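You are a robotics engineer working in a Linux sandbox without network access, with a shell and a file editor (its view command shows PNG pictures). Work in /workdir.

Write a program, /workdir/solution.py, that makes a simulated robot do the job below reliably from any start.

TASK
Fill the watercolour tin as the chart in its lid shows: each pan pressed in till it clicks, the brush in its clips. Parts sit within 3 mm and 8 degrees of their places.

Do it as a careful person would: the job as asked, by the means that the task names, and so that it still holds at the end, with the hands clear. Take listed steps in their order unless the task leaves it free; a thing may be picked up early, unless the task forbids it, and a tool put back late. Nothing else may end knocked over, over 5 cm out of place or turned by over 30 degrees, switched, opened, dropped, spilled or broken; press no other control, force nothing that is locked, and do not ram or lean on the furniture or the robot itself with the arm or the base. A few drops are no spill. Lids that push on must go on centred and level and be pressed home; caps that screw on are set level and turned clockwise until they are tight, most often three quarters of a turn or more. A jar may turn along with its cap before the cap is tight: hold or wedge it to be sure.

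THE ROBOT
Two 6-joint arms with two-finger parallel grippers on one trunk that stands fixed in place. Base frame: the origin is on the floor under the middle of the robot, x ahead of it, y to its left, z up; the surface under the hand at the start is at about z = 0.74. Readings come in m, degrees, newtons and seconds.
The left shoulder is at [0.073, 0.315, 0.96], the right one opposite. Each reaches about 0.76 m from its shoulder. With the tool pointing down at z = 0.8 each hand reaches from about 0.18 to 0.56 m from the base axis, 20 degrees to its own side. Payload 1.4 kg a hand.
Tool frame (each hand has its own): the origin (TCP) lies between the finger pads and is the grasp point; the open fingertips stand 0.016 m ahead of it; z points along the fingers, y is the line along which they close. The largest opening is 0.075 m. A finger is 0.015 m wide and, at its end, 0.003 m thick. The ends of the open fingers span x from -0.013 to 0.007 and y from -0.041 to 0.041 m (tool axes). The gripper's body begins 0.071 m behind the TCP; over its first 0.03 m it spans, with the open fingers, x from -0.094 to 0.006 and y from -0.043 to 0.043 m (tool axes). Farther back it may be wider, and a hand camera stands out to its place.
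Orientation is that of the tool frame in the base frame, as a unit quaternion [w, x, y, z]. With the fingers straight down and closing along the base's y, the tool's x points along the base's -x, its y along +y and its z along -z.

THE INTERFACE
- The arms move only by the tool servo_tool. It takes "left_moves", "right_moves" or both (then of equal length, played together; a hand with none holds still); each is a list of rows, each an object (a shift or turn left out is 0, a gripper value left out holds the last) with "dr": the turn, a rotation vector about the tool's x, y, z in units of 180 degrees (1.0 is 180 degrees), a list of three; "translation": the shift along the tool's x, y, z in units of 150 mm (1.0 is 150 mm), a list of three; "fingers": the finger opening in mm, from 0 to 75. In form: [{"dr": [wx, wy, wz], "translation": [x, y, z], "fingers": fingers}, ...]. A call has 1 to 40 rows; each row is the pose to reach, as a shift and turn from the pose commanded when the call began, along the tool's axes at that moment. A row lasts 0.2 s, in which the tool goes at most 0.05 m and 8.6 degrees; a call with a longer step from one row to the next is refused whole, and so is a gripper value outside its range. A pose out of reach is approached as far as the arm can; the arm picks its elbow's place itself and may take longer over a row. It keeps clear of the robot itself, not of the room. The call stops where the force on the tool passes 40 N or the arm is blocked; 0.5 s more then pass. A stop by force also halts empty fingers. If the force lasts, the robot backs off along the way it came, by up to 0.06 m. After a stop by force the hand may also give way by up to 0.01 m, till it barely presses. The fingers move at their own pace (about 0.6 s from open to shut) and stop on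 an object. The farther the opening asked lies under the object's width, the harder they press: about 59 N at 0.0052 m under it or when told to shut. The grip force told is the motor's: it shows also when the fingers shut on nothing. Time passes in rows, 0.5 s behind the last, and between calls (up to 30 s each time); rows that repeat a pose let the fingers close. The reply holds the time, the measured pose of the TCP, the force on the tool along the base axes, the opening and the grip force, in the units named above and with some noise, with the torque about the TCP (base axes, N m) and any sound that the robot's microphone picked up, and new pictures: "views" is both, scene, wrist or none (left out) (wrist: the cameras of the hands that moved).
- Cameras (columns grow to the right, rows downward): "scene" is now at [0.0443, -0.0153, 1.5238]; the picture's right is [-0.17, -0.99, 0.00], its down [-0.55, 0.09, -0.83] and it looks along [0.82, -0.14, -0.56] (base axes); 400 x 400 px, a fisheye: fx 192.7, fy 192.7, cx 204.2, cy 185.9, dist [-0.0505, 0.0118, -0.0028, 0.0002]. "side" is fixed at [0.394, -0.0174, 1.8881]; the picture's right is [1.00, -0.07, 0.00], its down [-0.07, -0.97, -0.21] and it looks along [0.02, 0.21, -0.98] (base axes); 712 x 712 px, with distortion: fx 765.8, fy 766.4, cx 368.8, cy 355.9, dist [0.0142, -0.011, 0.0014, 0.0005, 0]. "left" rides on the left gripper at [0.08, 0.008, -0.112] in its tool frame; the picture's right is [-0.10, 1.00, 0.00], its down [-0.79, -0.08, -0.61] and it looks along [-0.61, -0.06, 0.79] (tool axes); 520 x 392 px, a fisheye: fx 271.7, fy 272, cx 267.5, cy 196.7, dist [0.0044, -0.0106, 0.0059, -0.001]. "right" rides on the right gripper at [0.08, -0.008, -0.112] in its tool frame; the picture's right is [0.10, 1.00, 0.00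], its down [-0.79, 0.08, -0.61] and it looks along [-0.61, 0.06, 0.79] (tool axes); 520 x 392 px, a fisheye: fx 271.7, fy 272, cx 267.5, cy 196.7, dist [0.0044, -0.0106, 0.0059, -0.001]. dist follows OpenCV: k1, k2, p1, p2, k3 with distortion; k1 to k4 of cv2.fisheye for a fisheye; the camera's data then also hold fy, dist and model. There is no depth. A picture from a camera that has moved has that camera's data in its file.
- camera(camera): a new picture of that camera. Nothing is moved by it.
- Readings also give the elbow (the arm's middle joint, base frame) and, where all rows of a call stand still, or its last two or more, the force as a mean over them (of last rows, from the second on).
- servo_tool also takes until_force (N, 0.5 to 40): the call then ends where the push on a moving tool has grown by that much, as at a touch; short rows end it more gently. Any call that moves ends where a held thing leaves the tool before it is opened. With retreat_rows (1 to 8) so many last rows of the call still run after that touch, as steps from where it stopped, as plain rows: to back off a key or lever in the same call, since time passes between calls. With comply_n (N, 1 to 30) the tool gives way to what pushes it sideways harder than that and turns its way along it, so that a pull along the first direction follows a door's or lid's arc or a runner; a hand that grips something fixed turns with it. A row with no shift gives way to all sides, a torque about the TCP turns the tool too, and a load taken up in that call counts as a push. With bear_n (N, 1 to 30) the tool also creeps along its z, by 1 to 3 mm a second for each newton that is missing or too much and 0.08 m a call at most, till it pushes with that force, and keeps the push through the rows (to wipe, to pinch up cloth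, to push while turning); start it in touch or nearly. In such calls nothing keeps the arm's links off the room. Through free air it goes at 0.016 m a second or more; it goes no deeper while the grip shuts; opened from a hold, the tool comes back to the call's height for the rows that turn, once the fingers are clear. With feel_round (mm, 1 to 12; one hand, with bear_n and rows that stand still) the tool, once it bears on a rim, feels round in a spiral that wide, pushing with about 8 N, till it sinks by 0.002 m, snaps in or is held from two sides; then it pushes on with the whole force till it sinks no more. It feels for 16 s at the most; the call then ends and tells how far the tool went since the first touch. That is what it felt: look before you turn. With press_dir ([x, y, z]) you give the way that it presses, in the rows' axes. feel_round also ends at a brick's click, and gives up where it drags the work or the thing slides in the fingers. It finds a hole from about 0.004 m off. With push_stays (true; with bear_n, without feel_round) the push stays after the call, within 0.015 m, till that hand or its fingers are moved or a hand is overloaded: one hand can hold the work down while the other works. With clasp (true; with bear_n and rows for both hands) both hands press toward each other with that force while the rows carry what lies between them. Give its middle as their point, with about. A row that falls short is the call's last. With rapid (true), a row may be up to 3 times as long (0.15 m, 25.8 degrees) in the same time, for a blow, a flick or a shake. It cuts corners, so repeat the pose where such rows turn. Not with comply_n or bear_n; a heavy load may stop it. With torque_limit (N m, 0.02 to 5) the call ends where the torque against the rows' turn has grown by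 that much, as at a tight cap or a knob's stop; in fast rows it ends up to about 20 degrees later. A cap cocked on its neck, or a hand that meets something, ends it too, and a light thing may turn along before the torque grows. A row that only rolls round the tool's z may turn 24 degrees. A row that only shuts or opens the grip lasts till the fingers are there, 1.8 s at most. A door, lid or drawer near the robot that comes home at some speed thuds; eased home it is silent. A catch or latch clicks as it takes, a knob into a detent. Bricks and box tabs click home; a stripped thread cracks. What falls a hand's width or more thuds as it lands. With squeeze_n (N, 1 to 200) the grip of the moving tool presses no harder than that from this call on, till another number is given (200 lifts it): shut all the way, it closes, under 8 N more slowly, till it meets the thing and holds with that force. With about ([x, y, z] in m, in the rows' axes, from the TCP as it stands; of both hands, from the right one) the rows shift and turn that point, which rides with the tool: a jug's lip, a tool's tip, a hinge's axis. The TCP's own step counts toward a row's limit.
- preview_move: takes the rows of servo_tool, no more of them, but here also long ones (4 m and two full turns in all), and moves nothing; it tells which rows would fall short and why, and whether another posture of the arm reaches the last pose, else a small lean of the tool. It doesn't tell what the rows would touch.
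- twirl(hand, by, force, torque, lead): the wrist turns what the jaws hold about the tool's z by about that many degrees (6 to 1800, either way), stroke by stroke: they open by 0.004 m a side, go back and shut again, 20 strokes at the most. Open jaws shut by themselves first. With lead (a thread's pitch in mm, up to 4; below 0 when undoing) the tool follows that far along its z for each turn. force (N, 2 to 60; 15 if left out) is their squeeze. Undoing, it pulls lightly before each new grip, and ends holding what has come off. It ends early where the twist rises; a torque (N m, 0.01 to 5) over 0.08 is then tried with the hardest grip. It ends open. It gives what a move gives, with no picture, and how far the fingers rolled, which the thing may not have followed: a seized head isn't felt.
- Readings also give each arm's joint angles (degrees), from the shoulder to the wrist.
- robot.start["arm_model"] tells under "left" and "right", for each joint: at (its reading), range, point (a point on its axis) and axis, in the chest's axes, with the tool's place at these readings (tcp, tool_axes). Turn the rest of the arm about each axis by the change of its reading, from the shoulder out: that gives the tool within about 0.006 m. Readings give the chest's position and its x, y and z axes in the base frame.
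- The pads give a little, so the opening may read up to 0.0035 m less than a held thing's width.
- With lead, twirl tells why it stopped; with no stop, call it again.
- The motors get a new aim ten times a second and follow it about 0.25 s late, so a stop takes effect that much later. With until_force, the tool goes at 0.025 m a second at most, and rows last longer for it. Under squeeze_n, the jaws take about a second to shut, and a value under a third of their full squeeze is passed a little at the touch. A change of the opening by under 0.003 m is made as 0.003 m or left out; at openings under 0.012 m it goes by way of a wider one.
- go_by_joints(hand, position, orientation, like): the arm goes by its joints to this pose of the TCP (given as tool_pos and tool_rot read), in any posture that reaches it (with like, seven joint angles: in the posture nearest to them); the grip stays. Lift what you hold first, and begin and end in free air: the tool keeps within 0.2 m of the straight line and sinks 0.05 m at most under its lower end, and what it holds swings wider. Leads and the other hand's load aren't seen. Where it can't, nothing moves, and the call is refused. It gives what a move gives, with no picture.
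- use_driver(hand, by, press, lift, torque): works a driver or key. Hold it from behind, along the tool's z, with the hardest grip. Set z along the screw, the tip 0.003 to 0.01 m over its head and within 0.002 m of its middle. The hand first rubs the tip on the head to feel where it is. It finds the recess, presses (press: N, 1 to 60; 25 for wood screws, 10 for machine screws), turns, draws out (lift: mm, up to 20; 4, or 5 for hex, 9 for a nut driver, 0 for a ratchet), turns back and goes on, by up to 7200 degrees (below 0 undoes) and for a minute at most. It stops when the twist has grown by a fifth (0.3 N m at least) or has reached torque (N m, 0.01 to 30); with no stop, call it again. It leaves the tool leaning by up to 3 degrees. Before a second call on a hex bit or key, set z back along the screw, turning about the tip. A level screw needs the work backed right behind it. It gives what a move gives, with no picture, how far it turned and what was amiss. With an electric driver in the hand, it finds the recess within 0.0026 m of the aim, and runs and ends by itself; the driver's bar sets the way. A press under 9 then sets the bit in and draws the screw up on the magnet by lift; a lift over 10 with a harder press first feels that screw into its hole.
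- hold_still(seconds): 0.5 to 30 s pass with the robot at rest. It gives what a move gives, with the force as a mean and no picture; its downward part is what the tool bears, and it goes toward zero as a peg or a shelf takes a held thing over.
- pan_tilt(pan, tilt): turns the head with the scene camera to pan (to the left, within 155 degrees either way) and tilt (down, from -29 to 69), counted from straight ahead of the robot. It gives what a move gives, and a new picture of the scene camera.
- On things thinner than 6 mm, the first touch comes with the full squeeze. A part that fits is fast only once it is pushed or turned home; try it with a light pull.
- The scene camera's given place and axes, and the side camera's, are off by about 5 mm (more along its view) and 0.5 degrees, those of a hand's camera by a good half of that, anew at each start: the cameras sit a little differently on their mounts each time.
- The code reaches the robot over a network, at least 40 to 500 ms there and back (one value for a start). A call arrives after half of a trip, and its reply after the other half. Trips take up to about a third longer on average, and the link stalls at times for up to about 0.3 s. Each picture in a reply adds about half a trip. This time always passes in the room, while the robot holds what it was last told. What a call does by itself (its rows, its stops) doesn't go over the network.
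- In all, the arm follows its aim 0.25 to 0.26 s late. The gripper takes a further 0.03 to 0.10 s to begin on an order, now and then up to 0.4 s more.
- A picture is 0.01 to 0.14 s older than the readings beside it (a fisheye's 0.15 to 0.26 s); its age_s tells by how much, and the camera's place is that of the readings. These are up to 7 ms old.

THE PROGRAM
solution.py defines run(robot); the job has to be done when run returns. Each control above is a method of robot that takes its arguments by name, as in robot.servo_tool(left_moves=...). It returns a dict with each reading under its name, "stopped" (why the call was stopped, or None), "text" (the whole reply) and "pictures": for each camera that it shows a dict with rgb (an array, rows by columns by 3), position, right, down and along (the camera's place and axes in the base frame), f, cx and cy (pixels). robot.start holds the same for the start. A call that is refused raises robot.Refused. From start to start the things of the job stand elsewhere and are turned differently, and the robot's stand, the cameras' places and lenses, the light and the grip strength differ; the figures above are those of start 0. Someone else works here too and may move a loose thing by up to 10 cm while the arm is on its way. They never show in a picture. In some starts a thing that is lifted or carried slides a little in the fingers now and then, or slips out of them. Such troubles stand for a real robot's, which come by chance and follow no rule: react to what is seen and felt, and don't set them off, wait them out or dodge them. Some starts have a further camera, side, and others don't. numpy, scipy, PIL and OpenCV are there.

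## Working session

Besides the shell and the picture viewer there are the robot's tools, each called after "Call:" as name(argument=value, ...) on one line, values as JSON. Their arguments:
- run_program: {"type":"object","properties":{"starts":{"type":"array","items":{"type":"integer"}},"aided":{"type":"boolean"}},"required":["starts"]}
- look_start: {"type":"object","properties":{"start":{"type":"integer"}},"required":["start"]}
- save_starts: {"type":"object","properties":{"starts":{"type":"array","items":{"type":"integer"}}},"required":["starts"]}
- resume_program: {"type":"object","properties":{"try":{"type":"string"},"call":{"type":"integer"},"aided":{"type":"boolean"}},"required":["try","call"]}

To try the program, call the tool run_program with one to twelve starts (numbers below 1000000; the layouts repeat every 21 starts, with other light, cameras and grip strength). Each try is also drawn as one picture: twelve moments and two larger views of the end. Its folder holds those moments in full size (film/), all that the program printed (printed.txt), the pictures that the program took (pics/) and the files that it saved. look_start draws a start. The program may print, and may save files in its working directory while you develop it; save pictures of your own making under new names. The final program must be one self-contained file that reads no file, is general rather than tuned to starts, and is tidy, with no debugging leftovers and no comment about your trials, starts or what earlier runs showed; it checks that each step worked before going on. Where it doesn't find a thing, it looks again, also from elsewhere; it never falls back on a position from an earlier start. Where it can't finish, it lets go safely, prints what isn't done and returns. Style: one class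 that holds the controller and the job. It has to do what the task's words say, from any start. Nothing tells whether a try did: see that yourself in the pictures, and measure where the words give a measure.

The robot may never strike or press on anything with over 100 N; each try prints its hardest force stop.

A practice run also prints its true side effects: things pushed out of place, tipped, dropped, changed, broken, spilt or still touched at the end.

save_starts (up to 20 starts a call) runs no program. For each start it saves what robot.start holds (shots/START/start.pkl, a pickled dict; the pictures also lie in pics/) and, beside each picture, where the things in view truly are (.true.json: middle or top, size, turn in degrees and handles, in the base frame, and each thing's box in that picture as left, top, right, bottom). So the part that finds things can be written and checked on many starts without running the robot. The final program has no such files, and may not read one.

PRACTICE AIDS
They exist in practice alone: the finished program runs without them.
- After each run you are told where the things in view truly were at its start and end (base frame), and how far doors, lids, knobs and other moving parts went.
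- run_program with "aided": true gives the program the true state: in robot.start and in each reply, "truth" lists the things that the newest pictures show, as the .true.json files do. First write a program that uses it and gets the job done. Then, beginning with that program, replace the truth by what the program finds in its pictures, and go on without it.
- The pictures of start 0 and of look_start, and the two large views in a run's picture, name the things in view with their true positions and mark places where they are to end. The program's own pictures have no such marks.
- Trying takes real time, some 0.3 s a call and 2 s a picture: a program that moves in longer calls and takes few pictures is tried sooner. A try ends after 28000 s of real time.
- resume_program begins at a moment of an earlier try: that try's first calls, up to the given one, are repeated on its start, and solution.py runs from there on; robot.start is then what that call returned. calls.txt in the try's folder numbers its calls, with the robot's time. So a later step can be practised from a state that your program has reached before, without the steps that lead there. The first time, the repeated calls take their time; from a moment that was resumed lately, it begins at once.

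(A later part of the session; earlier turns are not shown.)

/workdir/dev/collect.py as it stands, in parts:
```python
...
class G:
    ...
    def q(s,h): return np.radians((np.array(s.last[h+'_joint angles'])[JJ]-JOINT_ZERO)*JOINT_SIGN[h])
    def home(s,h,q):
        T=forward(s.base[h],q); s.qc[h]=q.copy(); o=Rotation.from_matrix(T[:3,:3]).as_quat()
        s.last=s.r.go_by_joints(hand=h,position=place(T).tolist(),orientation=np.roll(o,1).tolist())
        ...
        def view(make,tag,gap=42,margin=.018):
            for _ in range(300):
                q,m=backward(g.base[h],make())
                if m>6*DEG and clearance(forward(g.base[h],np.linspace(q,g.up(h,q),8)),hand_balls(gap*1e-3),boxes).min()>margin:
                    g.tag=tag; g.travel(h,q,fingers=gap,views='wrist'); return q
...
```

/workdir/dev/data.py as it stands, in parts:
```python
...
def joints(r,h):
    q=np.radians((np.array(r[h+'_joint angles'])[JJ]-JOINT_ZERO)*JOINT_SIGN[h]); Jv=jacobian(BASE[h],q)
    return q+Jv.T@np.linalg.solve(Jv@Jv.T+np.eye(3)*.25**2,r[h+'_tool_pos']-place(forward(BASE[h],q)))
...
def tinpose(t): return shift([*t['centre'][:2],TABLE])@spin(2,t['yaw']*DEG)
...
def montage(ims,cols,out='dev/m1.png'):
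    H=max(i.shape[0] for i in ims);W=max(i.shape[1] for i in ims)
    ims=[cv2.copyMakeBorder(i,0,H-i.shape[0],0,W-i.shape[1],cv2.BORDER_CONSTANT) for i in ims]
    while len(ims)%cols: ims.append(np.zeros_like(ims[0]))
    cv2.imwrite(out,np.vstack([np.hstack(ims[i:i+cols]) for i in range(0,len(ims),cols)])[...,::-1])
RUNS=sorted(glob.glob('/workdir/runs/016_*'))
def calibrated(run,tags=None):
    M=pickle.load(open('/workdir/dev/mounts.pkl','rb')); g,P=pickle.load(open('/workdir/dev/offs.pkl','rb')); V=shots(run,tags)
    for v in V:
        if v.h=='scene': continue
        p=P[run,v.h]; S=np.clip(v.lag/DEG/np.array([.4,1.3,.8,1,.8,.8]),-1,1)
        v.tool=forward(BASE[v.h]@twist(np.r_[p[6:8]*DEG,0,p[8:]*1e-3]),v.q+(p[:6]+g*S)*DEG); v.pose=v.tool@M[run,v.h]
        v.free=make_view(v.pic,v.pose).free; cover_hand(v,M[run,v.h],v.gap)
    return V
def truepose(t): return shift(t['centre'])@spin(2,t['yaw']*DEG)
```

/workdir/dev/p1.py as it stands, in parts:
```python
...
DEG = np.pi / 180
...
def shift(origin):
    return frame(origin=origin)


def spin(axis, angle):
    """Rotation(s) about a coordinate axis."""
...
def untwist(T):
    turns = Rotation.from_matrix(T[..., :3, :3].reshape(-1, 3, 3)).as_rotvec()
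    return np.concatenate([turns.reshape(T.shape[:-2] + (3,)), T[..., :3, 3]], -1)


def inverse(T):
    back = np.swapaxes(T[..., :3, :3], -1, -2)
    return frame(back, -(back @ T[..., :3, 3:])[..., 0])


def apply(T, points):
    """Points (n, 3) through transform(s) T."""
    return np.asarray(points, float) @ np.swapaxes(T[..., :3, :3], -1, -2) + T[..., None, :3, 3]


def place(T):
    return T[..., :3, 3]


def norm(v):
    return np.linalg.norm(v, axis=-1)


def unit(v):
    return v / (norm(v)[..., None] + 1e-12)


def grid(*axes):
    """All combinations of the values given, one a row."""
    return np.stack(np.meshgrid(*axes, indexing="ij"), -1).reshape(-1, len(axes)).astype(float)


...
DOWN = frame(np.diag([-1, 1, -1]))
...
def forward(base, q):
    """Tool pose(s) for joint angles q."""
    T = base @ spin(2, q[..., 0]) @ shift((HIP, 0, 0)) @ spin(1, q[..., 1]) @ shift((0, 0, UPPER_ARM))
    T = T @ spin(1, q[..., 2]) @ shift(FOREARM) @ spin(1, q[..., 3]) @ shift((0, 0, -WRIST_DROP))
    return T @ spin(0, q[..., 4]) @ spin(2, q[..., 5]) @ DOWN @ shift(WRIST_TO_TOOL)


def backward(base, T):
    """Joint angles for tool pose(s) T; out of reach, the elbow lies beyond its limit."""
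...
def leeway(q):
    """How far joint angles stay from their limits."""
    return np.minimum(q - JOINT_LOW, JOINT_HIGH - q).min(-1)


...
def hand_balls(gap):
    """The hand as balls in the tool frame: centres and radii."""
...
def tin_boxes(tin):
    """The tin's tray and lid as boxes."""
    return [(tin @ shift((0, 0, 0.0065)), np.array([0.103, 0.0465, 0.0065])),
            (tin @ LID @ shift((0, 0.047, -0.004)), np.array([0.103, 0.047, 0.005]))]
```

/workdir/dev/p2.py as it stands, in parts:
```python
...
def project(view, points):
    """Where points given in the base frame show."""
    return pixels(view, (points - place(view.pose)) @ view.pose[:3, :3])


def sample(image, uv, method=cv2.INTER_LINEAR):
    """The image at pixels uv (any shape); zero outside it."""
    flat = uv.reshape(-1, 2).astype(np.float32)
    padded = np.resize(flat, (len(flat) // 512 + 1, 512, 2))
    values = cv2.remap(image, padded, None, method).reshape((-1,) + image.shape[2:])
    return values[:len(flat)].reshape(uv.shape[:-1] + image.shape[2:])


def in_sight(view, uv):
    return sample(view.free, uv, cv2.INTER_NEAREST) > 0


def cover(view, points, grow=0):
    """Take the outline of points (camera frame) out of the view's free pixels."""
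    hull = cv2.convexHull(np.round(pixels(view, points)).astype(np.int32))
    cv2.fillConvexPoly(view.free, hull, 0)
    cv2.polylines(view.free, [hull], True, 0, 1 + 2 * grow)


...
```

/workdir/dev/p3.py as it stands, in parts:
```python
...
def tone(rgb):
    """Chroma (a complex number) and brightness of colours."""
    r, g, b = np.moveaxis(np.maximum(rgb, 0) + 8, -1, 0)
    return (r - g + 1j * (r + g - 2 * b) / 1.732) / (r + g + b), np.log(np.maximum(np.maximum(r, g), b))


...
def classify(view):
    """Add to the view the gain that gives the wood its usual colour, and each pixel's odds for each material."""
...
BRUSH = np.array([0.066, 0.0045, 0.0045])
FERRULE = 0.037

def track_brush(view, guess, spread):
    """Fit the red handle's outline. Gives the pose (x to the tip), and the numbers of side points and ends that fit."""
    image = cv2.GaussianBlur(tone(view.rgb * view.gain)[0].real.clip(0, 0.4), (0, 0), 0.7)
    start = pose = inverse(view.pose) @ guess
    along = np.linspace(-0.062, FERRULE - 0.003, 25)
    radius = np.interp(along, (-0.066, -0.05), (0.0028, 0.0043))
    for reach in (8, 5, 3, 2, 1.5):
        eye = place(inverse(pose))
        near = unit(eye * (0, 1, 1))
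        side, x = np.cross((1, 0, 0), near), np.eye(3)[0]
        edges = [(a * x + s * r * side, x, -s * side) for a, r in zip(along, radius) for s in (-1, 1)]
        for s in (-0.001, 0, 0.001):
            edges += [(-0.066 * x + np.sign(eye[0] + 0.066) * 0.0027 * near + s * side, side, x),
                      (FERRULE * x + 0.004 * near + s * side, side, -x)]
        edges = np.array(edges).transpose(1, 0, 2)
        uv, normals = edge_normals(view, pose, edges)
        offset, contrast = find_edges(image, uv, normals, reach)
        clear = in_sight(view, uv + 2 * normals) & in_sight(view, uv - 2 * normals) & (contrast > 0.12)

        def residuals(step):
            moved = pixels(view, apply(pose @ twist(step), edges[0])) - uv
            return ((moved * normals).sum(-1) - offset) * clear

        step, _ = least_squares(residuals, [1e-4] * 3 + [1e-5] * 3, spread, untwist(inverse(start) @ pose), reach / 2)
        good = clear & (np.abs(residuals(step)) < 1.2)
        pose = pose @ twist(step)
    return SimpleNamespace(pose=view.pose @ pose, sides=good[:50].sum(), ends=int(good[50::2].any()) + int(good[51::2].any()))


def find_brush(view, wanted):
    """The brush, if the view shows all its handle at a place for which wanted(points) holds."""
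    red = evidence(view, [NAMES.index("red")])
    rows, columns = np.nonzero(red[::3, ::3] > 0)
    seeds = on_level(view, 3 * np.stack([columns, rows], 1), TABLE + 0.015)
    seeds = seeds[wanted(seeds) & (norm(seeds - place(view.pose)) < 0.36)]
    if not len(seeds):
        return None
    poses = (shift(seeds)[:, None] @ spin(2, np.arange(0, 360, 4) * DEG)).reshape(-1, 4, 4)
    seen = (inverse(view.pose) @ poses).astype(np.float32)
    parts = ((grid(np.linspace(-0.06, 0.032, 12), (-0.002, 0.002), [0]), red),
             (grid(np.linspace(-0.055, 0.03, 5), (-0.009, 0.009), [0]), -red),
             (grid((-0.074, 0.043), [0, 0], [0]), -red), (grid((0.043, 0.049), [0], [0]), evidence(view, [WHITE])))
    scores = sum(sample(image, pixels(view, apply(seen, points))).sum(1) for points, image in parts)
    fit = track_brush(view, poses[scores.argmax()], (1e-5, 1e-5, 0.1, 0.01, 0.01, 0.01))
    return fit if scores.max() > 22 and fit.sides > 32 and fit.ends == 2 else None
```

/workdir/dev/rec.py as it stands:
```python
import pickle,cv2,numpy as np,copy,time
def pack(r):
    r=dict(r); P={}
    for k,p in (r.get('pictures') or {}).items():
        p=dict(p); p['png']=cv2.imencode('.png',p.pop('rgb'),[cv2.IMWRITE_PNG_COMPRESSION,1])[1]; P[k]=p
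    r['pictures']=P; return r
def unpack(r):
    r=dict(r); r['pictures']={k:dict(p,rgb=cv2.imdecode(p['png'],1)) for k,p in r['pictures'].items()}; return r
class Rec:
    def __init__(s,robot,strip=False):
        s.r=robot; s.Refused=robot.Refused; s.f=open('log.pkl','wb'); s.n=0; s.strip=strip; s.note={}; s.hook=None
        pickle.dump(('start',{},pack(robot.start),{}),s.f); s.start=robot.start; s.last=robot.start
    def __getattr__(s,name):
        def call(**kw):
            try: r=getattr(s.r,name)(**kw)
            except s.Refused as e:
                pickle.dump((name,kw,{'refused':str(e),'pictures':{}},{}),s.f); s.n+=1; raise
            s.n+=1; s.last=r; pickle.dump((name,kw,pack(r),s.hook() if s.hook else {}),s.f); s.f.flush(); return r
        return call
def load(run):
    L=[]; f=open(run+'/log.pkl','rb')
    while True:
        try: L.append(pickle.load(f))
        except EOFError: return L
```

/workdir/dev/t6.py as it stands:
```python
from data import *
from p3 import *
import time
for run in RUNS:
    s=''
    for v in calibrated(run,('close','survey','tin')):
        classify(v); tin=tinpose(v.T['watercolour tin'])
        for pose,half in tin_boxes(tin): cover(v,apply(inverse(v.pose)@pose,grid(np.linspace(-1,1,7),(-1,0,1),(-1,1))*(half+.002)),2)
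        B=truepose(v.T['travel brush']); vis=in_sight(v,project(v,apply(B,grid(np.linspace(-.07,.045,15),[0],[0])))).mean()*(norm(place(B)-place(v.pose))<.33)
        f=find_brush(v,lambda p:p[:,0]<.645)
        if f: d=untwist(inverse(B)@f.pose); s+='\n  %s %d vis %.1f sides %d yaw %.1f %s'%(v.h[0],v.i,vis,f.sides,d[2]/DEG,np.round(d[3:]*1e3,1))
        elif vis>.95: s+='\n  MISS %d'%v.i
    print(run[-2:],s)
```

```bash
cd /workdir; cat > /tmp/a.py <<'E'
import sys; sys.path.insert(0,'/workdir/dev')
from data import *
L=rec.load('runs/018_start0')
for i,(n,kw,r,x) in enumerate(L):
    if i: 
        t=[l for l in r['text'].split('\n') if not l.startswith(('left_','right_','time','chest','head'))]
        print(i,n,len(kw.get('left_moves',[])),r['left_tool_pos'],r['left_contact_force'],np.degrees(x['qc']['left']-joints(r,'left')),r['stopped'],t)
print(L[10][2].keys())
E
python3 /tmp/a.py
```

```text
1 go_by_joints 0 [0.2537, 0.5897, 0.9522] [0.1, 0.2, 1.1] [-0.02  0.07 -0.    0.02 -0.11  0.  ] None []
2 servo_tool 27 [0.3219, -0.1215, 0.775] [0.2, -0.9, 0.9] [ 0.06  1.72  0.66 -1.82  0.81  0.75] None ["left joints allow a turn about the tool's z of: [120.0, -120.0]"]
3 servo_tool 10 [0.3289, -0.1184, 0.7532] [-2.8, 1.9, 5.2] [ 0.36  1.91  0.85 -2.03  1.41 -0.45] None ["left joints allow a turn about the tool's z of: [120.0, -120.0]"]
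4 servo_tool 5 [0.3289, -0.1169, 0.7514] [-2.7, 1.6, 14.4] [ 0.33  4.48  2.4   1.6   1.34 -0.26] None ["left joints allow a turn about the tool's z of: [120.0, -120.0]"]
5 servo_tool 5 [0.329, -0.1158, 0.7504] [-3.3, 1.8, 20.2] [ 0.33  6.47  3.58  4.27  1.18 -0.16] None ["left joints allow a turn about the tool's z of: [120.0, -120.0]"]
6 servo_tool 5 [0.3274, -0.1134, 0.7483] [-2.4, 3.0, 24.0] [ 0.33  7.82  3.94  6.15  1.2  -0.17] None ["left joints allow a turn about the tool's z of: [120.0, -120.0]"]
7 servo_tool 5 [0.3264, -0.1116, 0.7463] [-2.4, 1.5, 27.1] [ 0.35  8.71  4.44  7.34  1.13 -0.07] None ["left joints allow a turn about the tool's z of: [120.0, -120.0]"]
8 servo_tool 5 [0.3256, -0.1091, 0.7422] [-2.7, 2.1, 28.9] [ 0.32  9.25  5.02  8.61  1.03 -0.07] None ["left joints allow a turn about the tool's z of: [120.0, -120.0]"]
9 servo_tool 5 [0.3282, -0.118, 0.7526] [-1.7, 0.9, 4.7] [ 0.43 11.17  6.11 10.59  1.55 -0.38] stopped in row 5 (left hand): the arm was blocked (hand on something outside); the commanded pose is now the measured one ["left joints allow a turn about the tool's z of: [120.0, -120.0]", 'stops so far: 1', 'stopped in row 5 (left hand): the arm was blocked (hand on something outside); the commanded pose is now the measured one']
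10 servo_tool 4 [0.3195, -0.1064, 0.82] [0.5, -1.2, -0.8] [ 0.11 -1.92 -0.01  0.8   0.   -0.  ] None ["left joints allow a turn about the tool's z of: [120.0, -120.0]", 'stops so far: 1']
11 go_by_joints 0 [0.3194, -0.1063, 0.8198] [-0.6, -0.9, -0.4] [-0.01 -0.03 -0.02 -0.01  0.1   0.  ] None ['stops so far: 1']
12 servo_tool 21 [0.3235, 0.3027, 0.77] [0.6, 0.5, 2.4] [ 0.1   0.81  0.26 -1.12 -0.1   0.3 ] None ["left joints allow a turn about the tool's z of: [120.0, -120.0]", 'stops so far: 1']
13 servo_tool 10 [0.3195, 0.3002, 0.7506] [-11.5, 2.8, 26.6] [-0.58  2.85 -0.35 -2.64 -0.98  0.85] None ["left joints allow a turn about the tool's z of: [130.0, -120.0]", 'stops so far: 1']
14 servo_tool 5 [0.3191, 0.3004, 0.7505] [-11.6, 2.1, 27.5] [-0.6   4.23  0.64  1.71 -1.    0.85] None ["left hand out of reach, approached as far as the arm can: row 2 (row 2: the arm would meet the robot's body; short by 0.012 m and 3.0 degrees)", "left joints allow a turn about the tool's z of: [130.0, -120.0]", 'stops so far: 1']
15 servo_tool 5 [0.3191, 0.3004, 0.7505] [-11.4, 2.3, 27.3] [-0.6   5.25  1.35  5.14 -1.    0.85] None ["left hand out of reach, approached as far as the arm can: row 1 (row 1: the arm would meet the robot's body; short by 0.009 m and 2.0 degrees)", "left joints allow a turn about the tool's z of: [130.0, -120.0]", 'stops so far: 1']
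16 servo_tool 5 [0.3191, 0.3004, 0.7505] [-11.8, 1.2, 26.8] [-0.6   5.87  1.87  7.38 -1.    0.85] None ["left hand out of reach, approached as far as the arm can: row 1 (row 1: the arm would meet the robot's body; short by 0.006 m and 1.0 degrees)", "left joints allow a turn about the tool's z of: [130.0, -120.0]", 'stops so far: 1']
17 servo_tool 5 [0.3191, 0.3004, 0.7505] [-11.6, 1.3, 27.6] [-0.6   6.41  2.2   9.08 -1.    0.85] None ["left hand out of reach, approached as far as the arm can: row 1 (row 1: the arm would meet the robot's body; short by 0.005 m and 1.0 degrees)", "left joints allow a turn about the tool's z of: [130.0, -120.0]", 'stops so far: 1']
18 servo_tool 5 [0.3191, 0.3004, 0.7505] [-12.4, 1.3, 27.2] [-0.6   6.91  2.55 10.83 -1.    0.85] None ["left hand out of reach, approached as far as the arm can: row 1 (row 1: the arm would meet the robot's body; short by 0.004 m and 1.0 degrees)", "left joints allow a turn about the tool's z of: [130.0, -120.0]", 'stops so far: 1']
19 servo_tool 5 [0.3191, 0.3004, 0.7505] [-12.1, 0.8, 27.9] [-0.57  7.43  2.92 12.5  -1.08  0.84] None ["left hand out of reach, approached as far as the arm can: row 1 (row 1: the arm would meet the robot's body; short by 0.004 m and 1.0 degrees)", "left joints allow a turn about the tool's z of: [130.0, -120.0]", 'stops so far: 1']
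20 servo_tool 5 [0.3191, 0.3004, 0.7505] [-11.4, 1.1, 26.6] [-0.57  7.94  3.29 14.17 -1.08  0.84] None ["left hand out of reach, approached as far as the arm can: row 1 (row 1: the arm would meet the robot's body; short by 0.004 m and 1.0 degrees)", "left joints allow a turn about the tool's z of: [130.0, -120.0]", 'stops so far: 1']
21 servo_tool 7 [0.3969, 0.2979, 0.8045] [-0.1, 0.2, -2.6] [-0.28  4.88  1.59 13.08 -0.89  0.35] None ["left joints allow a turn about the tool's z of: [120.0, -120.0]", 'stops so far: 1']
22 servo_tool 5 [0.436, 0.2991, 0.9247] [1.6, -1.1, -0.5] [-0.22  6.14 -0.19 16.01  0.09 -0.2 ] None ["left joints allow a turn about the tool's z of: [120.0, -120.0]", 'stops so far: 1']
23 go_by_joints 0 [0.4359, 0.2988, 0.9245] [-0.6, -0.4, -0.8] [ 0.07  0.05  0.02 -0.08 -0.11  0.  ] None ['stops so far: 1']
dict_keys(['stopped', 'text', 'time', 'left_tool_pos', 'left_tool_rot', 'left_contact_force', 'left_mean force', 'left_moment', 'left_finger_gap', 'left_finger_force', 'left_joint angles', 'left_elbow', 'right_tool_pos', 'right_tool_rot', 'right_contact_force', 'right_mean force', 'right_moment', 'right_finger_gap', 'right_finger_force', 'right_joint angles', 'right_elbow', "left joints allow a turn about the tool's z of", 'chest position', 'chest axes', 'head pan, tilt', 'stops so far', 'pictures'])
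```

```bash
cd /workdir; cat > dev/exp2.py <<'E'
from p1 import *
from collect import G
import re
def run(robot):
    g=G(robot); h='left'
    g.home(h,g.q(h)); T0=forward(g.base[h],g.qc[h])
    for y in(.3,0.):
      for pitch in(0,35):
        for z in(.68,.72,.76,.80,.84):
            X=np.arange(.42,.14,-.01); T=np.array([shift((x,y,z))@DOWN@spin(1,-pitch*DEG) for x in X]); d=untwist(inverse(T0)@T)
            r=robot.preview_move(left_moves=[dict(dr=(x[:3]/np.pi).tolist(),translation=(x[3:]/.15).tolist()) for x in d])
            m=re.search(r"row (\d+): the arm would meet",r['text'])
            if m:
                k=int(m.group(1))-1; B=hand_balls(.075); c=apply(T[k],B[:,:3]); j=np.argmin(c[:,0]-B[:,3]); print(y,pitch,z,'x %.2f'%X[k],'cam',c[-1],'lee',np.degrees(leeway(backward(g.base[h],T[k]))))
            else: print(y,pitch,z,r['text'][:200].replace('\n',' | '))
E
```

```text
(no output)
```

Call:
run_program(starts=[0])

```text
start 0: the program ran to its end; ended at 10 s after 21 calls; force stops 0; side effects: none; picture: runs/019_start0/film.png
truly, at the start (base frame, m): watercolour tin middle [0.527, 0.088, 0.746], turned -85.0 degrees; travel brush middle [0.476, -0.12, 0.762], turned -90.0 degrees; gamboge pan middle [0.467, 0.23, 0.754], turned -91.0 degrees; cadmium pan middle [0.622, -0.039, 0.746], turned 25.0 degrees; crimson pan middle [0.606, 0.304, 0.754], turned 168.0 degrees; mauve pan middle [0.61, -0.154, 0.754], turned -4.0 degrees; cobalt pan middle [0.453, 0.346, 0.751], turned 128.0 degrees; viridian pan middle [0.546, 0.358, 0.754], turned 85.0 degrees; umber pan middle [0.517, -0.163, 0.754], turned 36.0 degrees; lampblack pan middle [0.525, 0.258, 0.754], turned -85.0 degrees; brush board middle [0.538, -0.12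, 0.751], turned -90.0 degrees; rose pan middle [0.568, -0.101, 0.754], turned -90.0 degrees
truly, at the end (base frame, m): watercolour tin middle [0.527, 0.088, 0.746], turned -85.0 degrees; travel brush middle [0.476, -0.12, 0.762], turned -90.0 degrees; gamboge pan middle [0.467, 0.23, 0.754], turned -91.0 degrees; cadmium pan middle [0.622, -0.039, 0.746], turned 25.0 degrees; crimson pan middle [0.606, 0.304, 0.754], turned 168.0 degrees; mauve pan middle [0.61, -0.154, 0.754], turned -4.0 degrees; cobalt pan middle [0.453, 0.346, 0.751], turned 128.0 degrees; viridian pan middle [0.546, 0.358, 0.754], turned 85.0 degrees; umber pan middle [0.517, -0.163, 0.754], turned 36.0 degrees; lampblack pan middle [0.525, 0.258, 0.754], turned -85.0 degrees; brush board middle [0.538, -0.12, 0.751], turned -90.0 degrees; rose pan middle [0.568, -0.101, 0.754], turned -90.0 degrees
0.3 0 0.68 x 0.26 cam [0.17 0.3  0.8 ] lee 33.467399913651406
0.3 0 0.72 x 0.26 cam [0.17 0.3  0.84] lee 32.60900426693379
0.3 0 0.76 x 0.20 cam [0.11 0.3  0.88] lee 19.348481398815036
0.3 0 0.8 x 0.21 cam [0.12 0.3  0.92] lee 24.755760700001552
0.3 0 0.84 x 0.22 cam [0.13 0.3  0.96] lee 31.59733213842713
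0.3 35 0.68 x 0.27 cam [0.13 0.3  0.73] lee 4.6658695832572326
0.3 35 0.72 x 0.27 cam [0.13 0.3  0.77] lee 1.1374624917957565
0.3 35 0.76 x 0.31 cam [0.17 0.3  0.81] lee 10.308381180262904
0.3 35 0.8 x 0.31 cam [0.17 0.3  0.85] lee 13.167761438316843
0.3 35 0.84 x 0.25 cam [0.11 0.3  0.89] lee 8.641756521953189
0.0 0 0.68 x 0.26 cam [0.17 0.   0.8 ] lee 49.122607393356844
0.0 0 0.72 x 0.26 cam [0.17 0.   0.84] lee 49.122607393356844
0.0 0 0.76 x 0.16 cam [0.07 0.   0.88] lee 35.64100582430524
0.0 0 0.8 x 0.16 cam [0.07 0.   0.92] lee 35.64100582430524
0.0 0 0.84 x 0.16 cam [0.07 0.   0.96] lee 35.64100582430524
0.0 35 0.68 x 0.25 cam [0.11 0.   0.73] lee 33.52502907390446
0.0 35 0.72 x 0.27 cam [0.13 0.   0.77] lee 36.65658561562361
0.0 35 0.76 x 0.31 cam [0.17 0.   0.81] lee 42.429097396727634
0.0 35 0.8 x 0.31 cam [0.17 0.   0.85] lee 42.429097396727634
0.0 35 0.84 x 0.18 cam [0.04 0.   0.89] lee 21.419995435588383
```

```bash
cd /workdir; cat > /tmp/a.py <<'E'
import sys; sys.path.insert(0,'/workdir/dev')
from data import *
from p3 import *
ims=[]
for run in RUNS:
    c=[]
    for v in calibrated(run,('close','survey')):
        B=truepose(v.T['travel brush']); vis=in_sight(v,project(v,apply(B,grid(np.linspace(-.07,.066,15),[0],[0])))).mean()
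        if vis>.95: c.append((norm(place(B)-place(v.pose)),v))
    for d,v in sorted(c,key=lambda a:a[0])[:2]:
        B=truepose(v.T['travel brush']); n=unit(place(inverse(B)@v.pose)*(0,1,1)); s=np.cross(n,(1,0,0))
        g=grid(np.linspace(-.014,.014,168),np.linspace(-.075,.075,900)); X=apply(B,g[:,1:]*(1,0,0)+g[:,:1]*s).reshape(168,900,3)
        im=sample(v.rgb,project(v,X),cv2.INTER_CUBIC).copy()
        for x in range(-70,71,10): im[:6 if x else 20,int((x+75)*6)]=(0,255,255)
        cv2.putText(im,'%s %d eye %s'%(run[-2:],v.i,np.round(place(inverse(B)@v.pose)*1e3)),(5,160),0,.5,(255,255,255),1); ims.append(im)
montage(ims,2)
E
python3 /tmp/a.py
```

```text
(no output)
```

View /workdir/dev/m1.png

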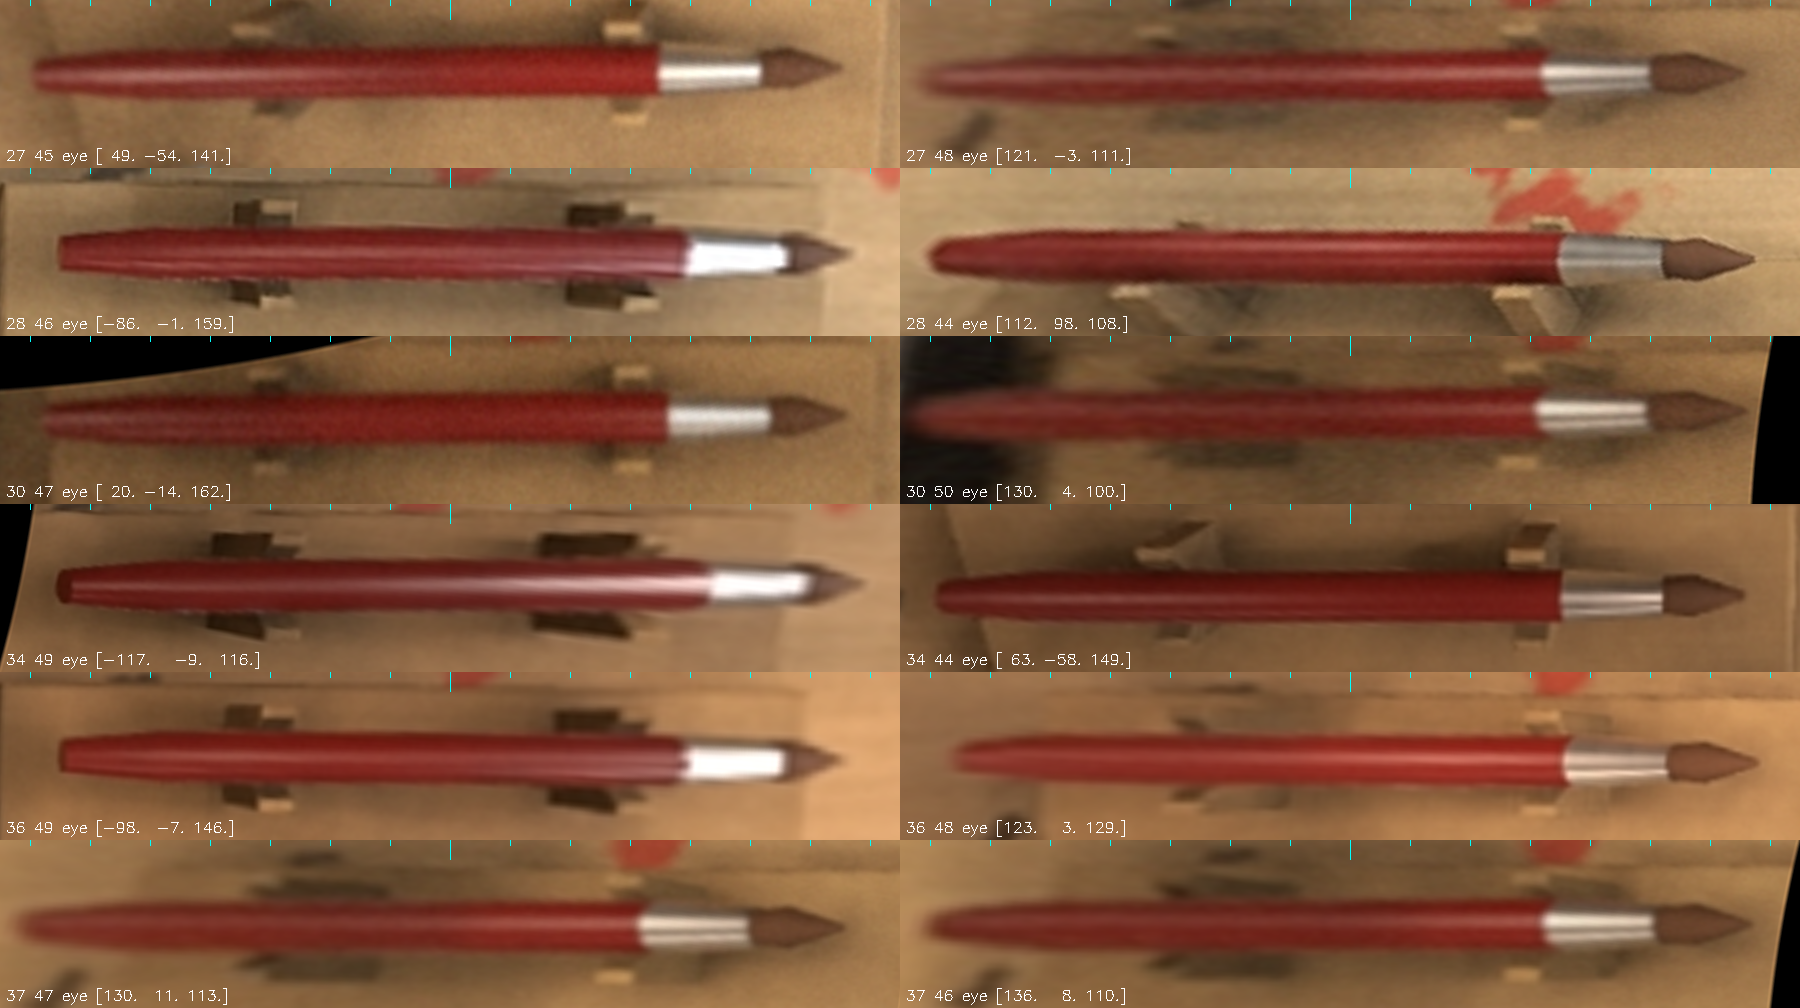

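```bash
cd /workdir; sed -i 's/^FERRULE = 0.037/FERRULE = 0.036/; s/(0.0028, 0.0043))/(0.0028, 0.0042))/' dev/p3.py; sed -i 's/np.interp(along, (-0.066, -0.05)/np.interp(along, (-0.066, -0.048)/' dev/p3.py; python3 dev/t6.py
```

```text
27 
  l 19 vis 1.0 sides 49 yaw -0.5 [ 1.5 -1.3 -0.9]
  r 41 vis 0.9 sides 49 yaw -0.8 [ 0.3 -2.6 -4.3]
  r 42 vis 1.0 sides 48 yaw -0.4 [ 1.4 -1.1 -3.5]
  r 44 vis 1.0 sides 50 yaw -0.4 [-2.  -2.8 -1.7]
  r 45 vis 1.0 sides 50 yaw -0.6 [-1.2 -1.9 -0.7]
  r 47 vis 1.0 sides 50 yaw -0.2 [-2.1 -3.7 -1.3]
  MISS 48
  r 49 vis 1.0 sides 50 yaw -0.4 [-2.2 -2.6 -2.1]
  r 53 vis 1.0 sides 47 yaw -1.0 [ 2.5  3.7 -4.9]
28 
  l 16 vis 1.0 sides 33 yaw 176.7 [-19.9  14.  -11.3]
  MISS 18
  r 39 vis 1.0 sides 45 yaw 0.2 [ 1.9  0.6 -1.6]
  r 41 vis 1.0 sides 49 yaw 0.0 [ 1.6  2.  -0.4]
  r 42 vis 1.0 sides 50 yaw 0.1 [ 1.  -0.1 -0.2]
  r 44 vis 1.0 sides 50 yaw 0.3 [1.4 1.6 0.4]
  r 45 vis 1.0 sides 50 yaw -0.0 [ 1.1  0.9 -0.9]
  r 46 vis 1.0 sides 50 yaw 0.3 [ 1.5  0.5 -1.8]
  r 51 vis 1.0 sides 50 yaw 0.1 [ 3.1  3.4 -1.7]
30 
  r 42 vis 0.8 sides 35 yaw 178.9 [-29.7   0.2  -1. ]
  r 43 vis 1.0 sides 50 yaw -0.7 [ 0.7 -2.7 -3.9]
  r 44 vis 1.0 sides 50 yaw -0.4 [-0.5  2.1 -5.4]
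  r 47 vis 1.0 sides 50 yaw -0.5 [-0.4 -0.2 -1. ]
  r 49 vis 1.0 sides 45 yaw -0.1 [ 2.  -0.2 -2.1]
  r 54 vis 1.0 sides 50 yaw -0.1 [-1.7 -3.8 -2.4]
34 
  l 18 vis 1.0 sides 50 yaw -0.3 [ 1.4  1.8 -2.1]
  l 21 vis 0.0 sides 48 yaw 0.0 [ 4.1  5.2 -5.3]
  r 41 vis 0.9 sides 50 yaw -0.6 [-0.5 -1.1 -2.2]
  r 44 vis 1.0 sides 50 yaw -0.1 [-0.4  1.2  0.8]
  r 47 vis 1.0 sides 50 yaw 0.1 [-0.9 -0.4  0.2]
  r 48 vis 1.0 sides 50 yaw -0.2 [-1.3  0.1 -1.6]
  MISS 49
  r 54 vis 1.0 sides 49 yaw -0.3 [ 0.8  0.3 -2.9]
36 
  r 43 vis 1.0 sides 50 yaw 0.3 [ 2.6  3.1 -3.4]
  r 44 vis 1.0 sides 50 yaw 0.4 [ 2.1  1.4 -3.1]
  r 46 vis 1.0 sides 50 yaw 0.3 [-0.9  1.9 -2.9]
  r 48 vis 1.0 sides 50 yaw 0.3 [-0.8  0.7 -4.1]
  r 49 vis 1.0 sides 49 yaw 0.6 [ 2.3  0.8 -3.3]
  r 50 vis 1.0 sides 49 yaw 0.4 [ 1.4  3.4 -2.5]
  MISS 51
  r 52 vis 1.0 sides 49 yaw 0.1 [ 2.5  2.  -2.6]
  r 53 vis 1.0 sides 35 yaw -2.2 [ 20.7  17.8 -21.4]
  MISS 54
37 
  r 41 vis 1.0 sides 50 yaw -0.1 [-0.3  2.5 -2.5]
  MISS 42
  MISS 43
  r 44 vis 0.9 sides 49 yaw -0.2 [ 2.9 -3.1 -1.6]
  r 45 vis 1.0 sides 47 yaw 0.1 [ 2.  -1.3 -2.2]
  r 46 vis 1.0 sides 50 yaw -0.1 [-3.5 -0.  -3.3]
  r 47 vis 1.0 sides 50 yaw 0.1 [-4.2  0.2 -3.1]
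```

```bash
cd /workdir; python3 - <<'E'
s=open('/workdir/dev/p3.py').read()
s=s.replace("image = cv2.GaussianBlur(tone(view.rgb * view.gain)[0].real.clip(0, 0.4), (0, 0), 0.7)","image = cv2.GaussianBlur(view.rgb @ (view.gain * np.float32([1, -1.35, 0])) + 100, (0, 0), 0.7)")
s=s.replace("in_sight(view, uv - 2 * normals) & (contrast > 0.12)\n\n        def residuals(step)","in_sight(view, uv - 2 * normals) & (contrast > 0.04)\n\n        def residuals(step)")
s=s.replace("fit.sides > 32","fit.sides > 40")
open('/workdir/dev/p3.py','w').write(s)
E
cat > dev/t6.py <<'E'
from data import *
from p3 import *
import time
rng=np.random.default_rng(0); E=[]
for run in RUNS:
    s=''
    for v in calibrated(run,('close','survey','tin')):
        classify(v); tin=tinpose(v.T['watercolour tin'])
        for pose,half in tin_boxes(tin): cover(v,apply(inverse(v.pose)@pose,grid(np.linspace(-1,1,7),(-1,0,1),(-1,1))*(half+.002)),2)
        B=truepose(v.T['travel brush']); vis=in_sight(v,project(v,apply(B,grid(np.linspace(-.07,.045,15),[0],[0])))).mean()*(norm(place(B)-place(v.pose))<.33)
        f=find_brush(v,lambda p:p[:,0]<.645)
        if f: d=untwist(inverse(B)@f.pose); s+='\n  %s %d vis %.1f sides %d yaw %.1f %s'%(v.h[0],v.i,vis,f.sides,d[2]/DEG,np.round(d[3:]*1e3,1)); E.append(d[3:]*1e3)
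        elif vis>.95:
            f=track_brush(v,B@shift(rng.normal(size=3)*.002),(1e-5,1e-5,.1,.01,.01,.01)); d=untwist(inverse(B)@f.pose)
            s+='\n  MISS %d tracked %d %d %s eye %s'%(v.i,f.sides,f.ends,np.round(d[3:]*1e3,1),np.round(place(inverse(B)@v.pose)*1e3))
    print(run[-2:],s)
print(np.median(E,0),np.std(E,0))
E
python3 dev/t6.py
```

```text
27 
  l 19 vis 1.0 sides 50 yaw -0.5 [ 1.4 -1.5 -0.2]
  r 41 vis 0.9 sides 49 yaw -0.8 [-0.5 -2.7 -1.6]
  r 42 vis 1.0 sides 50 yaw -0.4 [ 0.5 -1.6 -1.4]
  r 44 vis 1.0 sides 50 yaw -0.5 [-0.1 -2.4  0. ]
  r 45 vis 1.0 sides 50 yaw -0.5 [-0.7 -2.2  0.3]
  r 47 vis 1.0 sides 50 yaw -0.2 [-1.2 -2.8  0.4]
  r 48 vis 1.0 sides 50 yaw -0.5 [-1.2 -1.2 -0.5]
  r 49 vis 1.0 sides 50 yaw -0.4 [-1.1 -2.6 -0.4]
  r 53 vis 1.0 sides 50 yaw -1.0 [ 1.5  1.1 -2.9]
28 
  MISS 16 tracked 39 2 [ 6.1  4.5 -2.6] eye [-184. -157.  151.]
  l 18 vis 1.0 sides 41 yaw 179.0 [-33.5  -1.3   4.1]
  r 39 vis 1.0 sides 50 yaw 0.2 [ 1.2  0.5 -0.3]
  r 41 vis 1.0 sides 50 yaw 0.0 [1.4 1.4 0.3]
  r 42 vis 1.0 sides 50 yaw 0.1 [ 1.9 -0.1  0.9]
  r 44 vis 1.0 sides 50 yaw 0.4 [2.3 2.4 1.3]
  r 45 vis 1.0 sides 50 yaw 0.0 [1.9 1.  0.3]
  r 46 vis 1.0 sides 50 yaw 0.2 [ 1.2  0.4 -0.5]
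  r 48 vis 0.0 sides 46 yaw 177.9 [-24.8   9.7  -7.2]
  r 51 vis 1.0 sides 50 yaw 0.0 [ 2.4  2.4 -0.7]
30 
  r 43 vis 1.0 sides 50 yaw -0.7 [ 0.4 -3.  -1.3]
  r 44 vis 1.0 sides 50 yaw -0.3 [ 0.4  0.6 -1.8]
  r 47 vis 1.0 sides 50 yaw -0.4 [-0.  -0.3  0.2]
  r 49 vis 1.0 sides 47 yaw -0.2 [ 1.5 -0.4 -1. ]
  r 54 vis 1.0 sides 48 yaw -0.1 [-1.1 -2.7 -0.5]
34 
  l 18 vis 1.0 sides 50 yaw -0.3 [ 1.   1.  -0.5]
  l 21 vis 0.0 sides 50 yaw -0.1 [ 2.4  3.7 -3. ]
  r 41 vis 0.9 sides 50 yaw -0.6 [-0.7 -1.4 -0.3]
  r 44 vis 1.0 sides 50 yaw -0.1 [-0.1  1.1  1.3]
  r 47 vis 1.0 sides 50 yaw 0.3 [-0.2  0.5  1.3]
  r 48 vis 1.0 sides 50 yaw -0.2 [-0.4  0.1 -0.5]
  MISS 49 tracked 50 2 [ 1.4 -0.5  0.4] eye [-117.   -9.  116.]
  r 54 vis 1.0 sides 50 yaw -0.3 [ 0.5 -0.1 -1.6]
36 
  r 43 vis 1.0 sides 50 yaw 0.2 [ 2.3  2.  -1.6]
  r 44 vis 1.0 sides 50 yaw 0.4 [ 2.6  1.  -2.1]
  r 46 vis 1.0 sides 50 yaw 0.3 [-0.3  1.6 -2. ]
  r 48 vis 1.0 sides 50 yaw 0.3 [ 0.3  0.7 -2.8]
  r 49 vis 1.0 sides 50 yaw 0.6 [ 1.9  0.7 -1.9]
  r 50 vis 1.0 sides 50 yaw 0.5 [ 0.6  2.2 -1.1]
  MISS 51 tracked 32 2 [ 8.6  4.9 -6.3] eye [-236. -117.  138.]
  r 52 vis 1.0 sides 50 yaw 0.1 [ 2.1  1.4 -1.4]
  r 53 vis 1.0 sides 43 yaw -0.1 [ 4.4  4.2 -2.5]
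  MISS 54 tracked 32 2 [ 4.5  4.2 -2.5] eye [-215. -145.  136.]
37 
  r 41 vis 1.0 sides 50 yaw 0.0 [ 0.   1.2 -0.7]
  r 42 vis 1.0 sides 48 yaw -0.3 [ 1.   2.6 -1.6]
  MISS 43 tracked 31 2 [ 6.9  2.  -4.9] eye [-216.  -90.  169.]
  r 44 vis 0.9 sides 47 yaw -0.3 [ 3.1 -1.2  0.3]
  r 45 vis 1.0 sides 48 yaw 0.1 [ 1.4 -0.5 -0.5]
  r 46 vis 1.0 sides 50 yaw -0.1 [-1.3  0.1 -1.4]
  r 47 vis 1.0 sides 50 yaw 0.0 [-1.5  0.4 -0.6]
[ 0.5   0.45 -0.55] [6.44 2.26 1.63]
```

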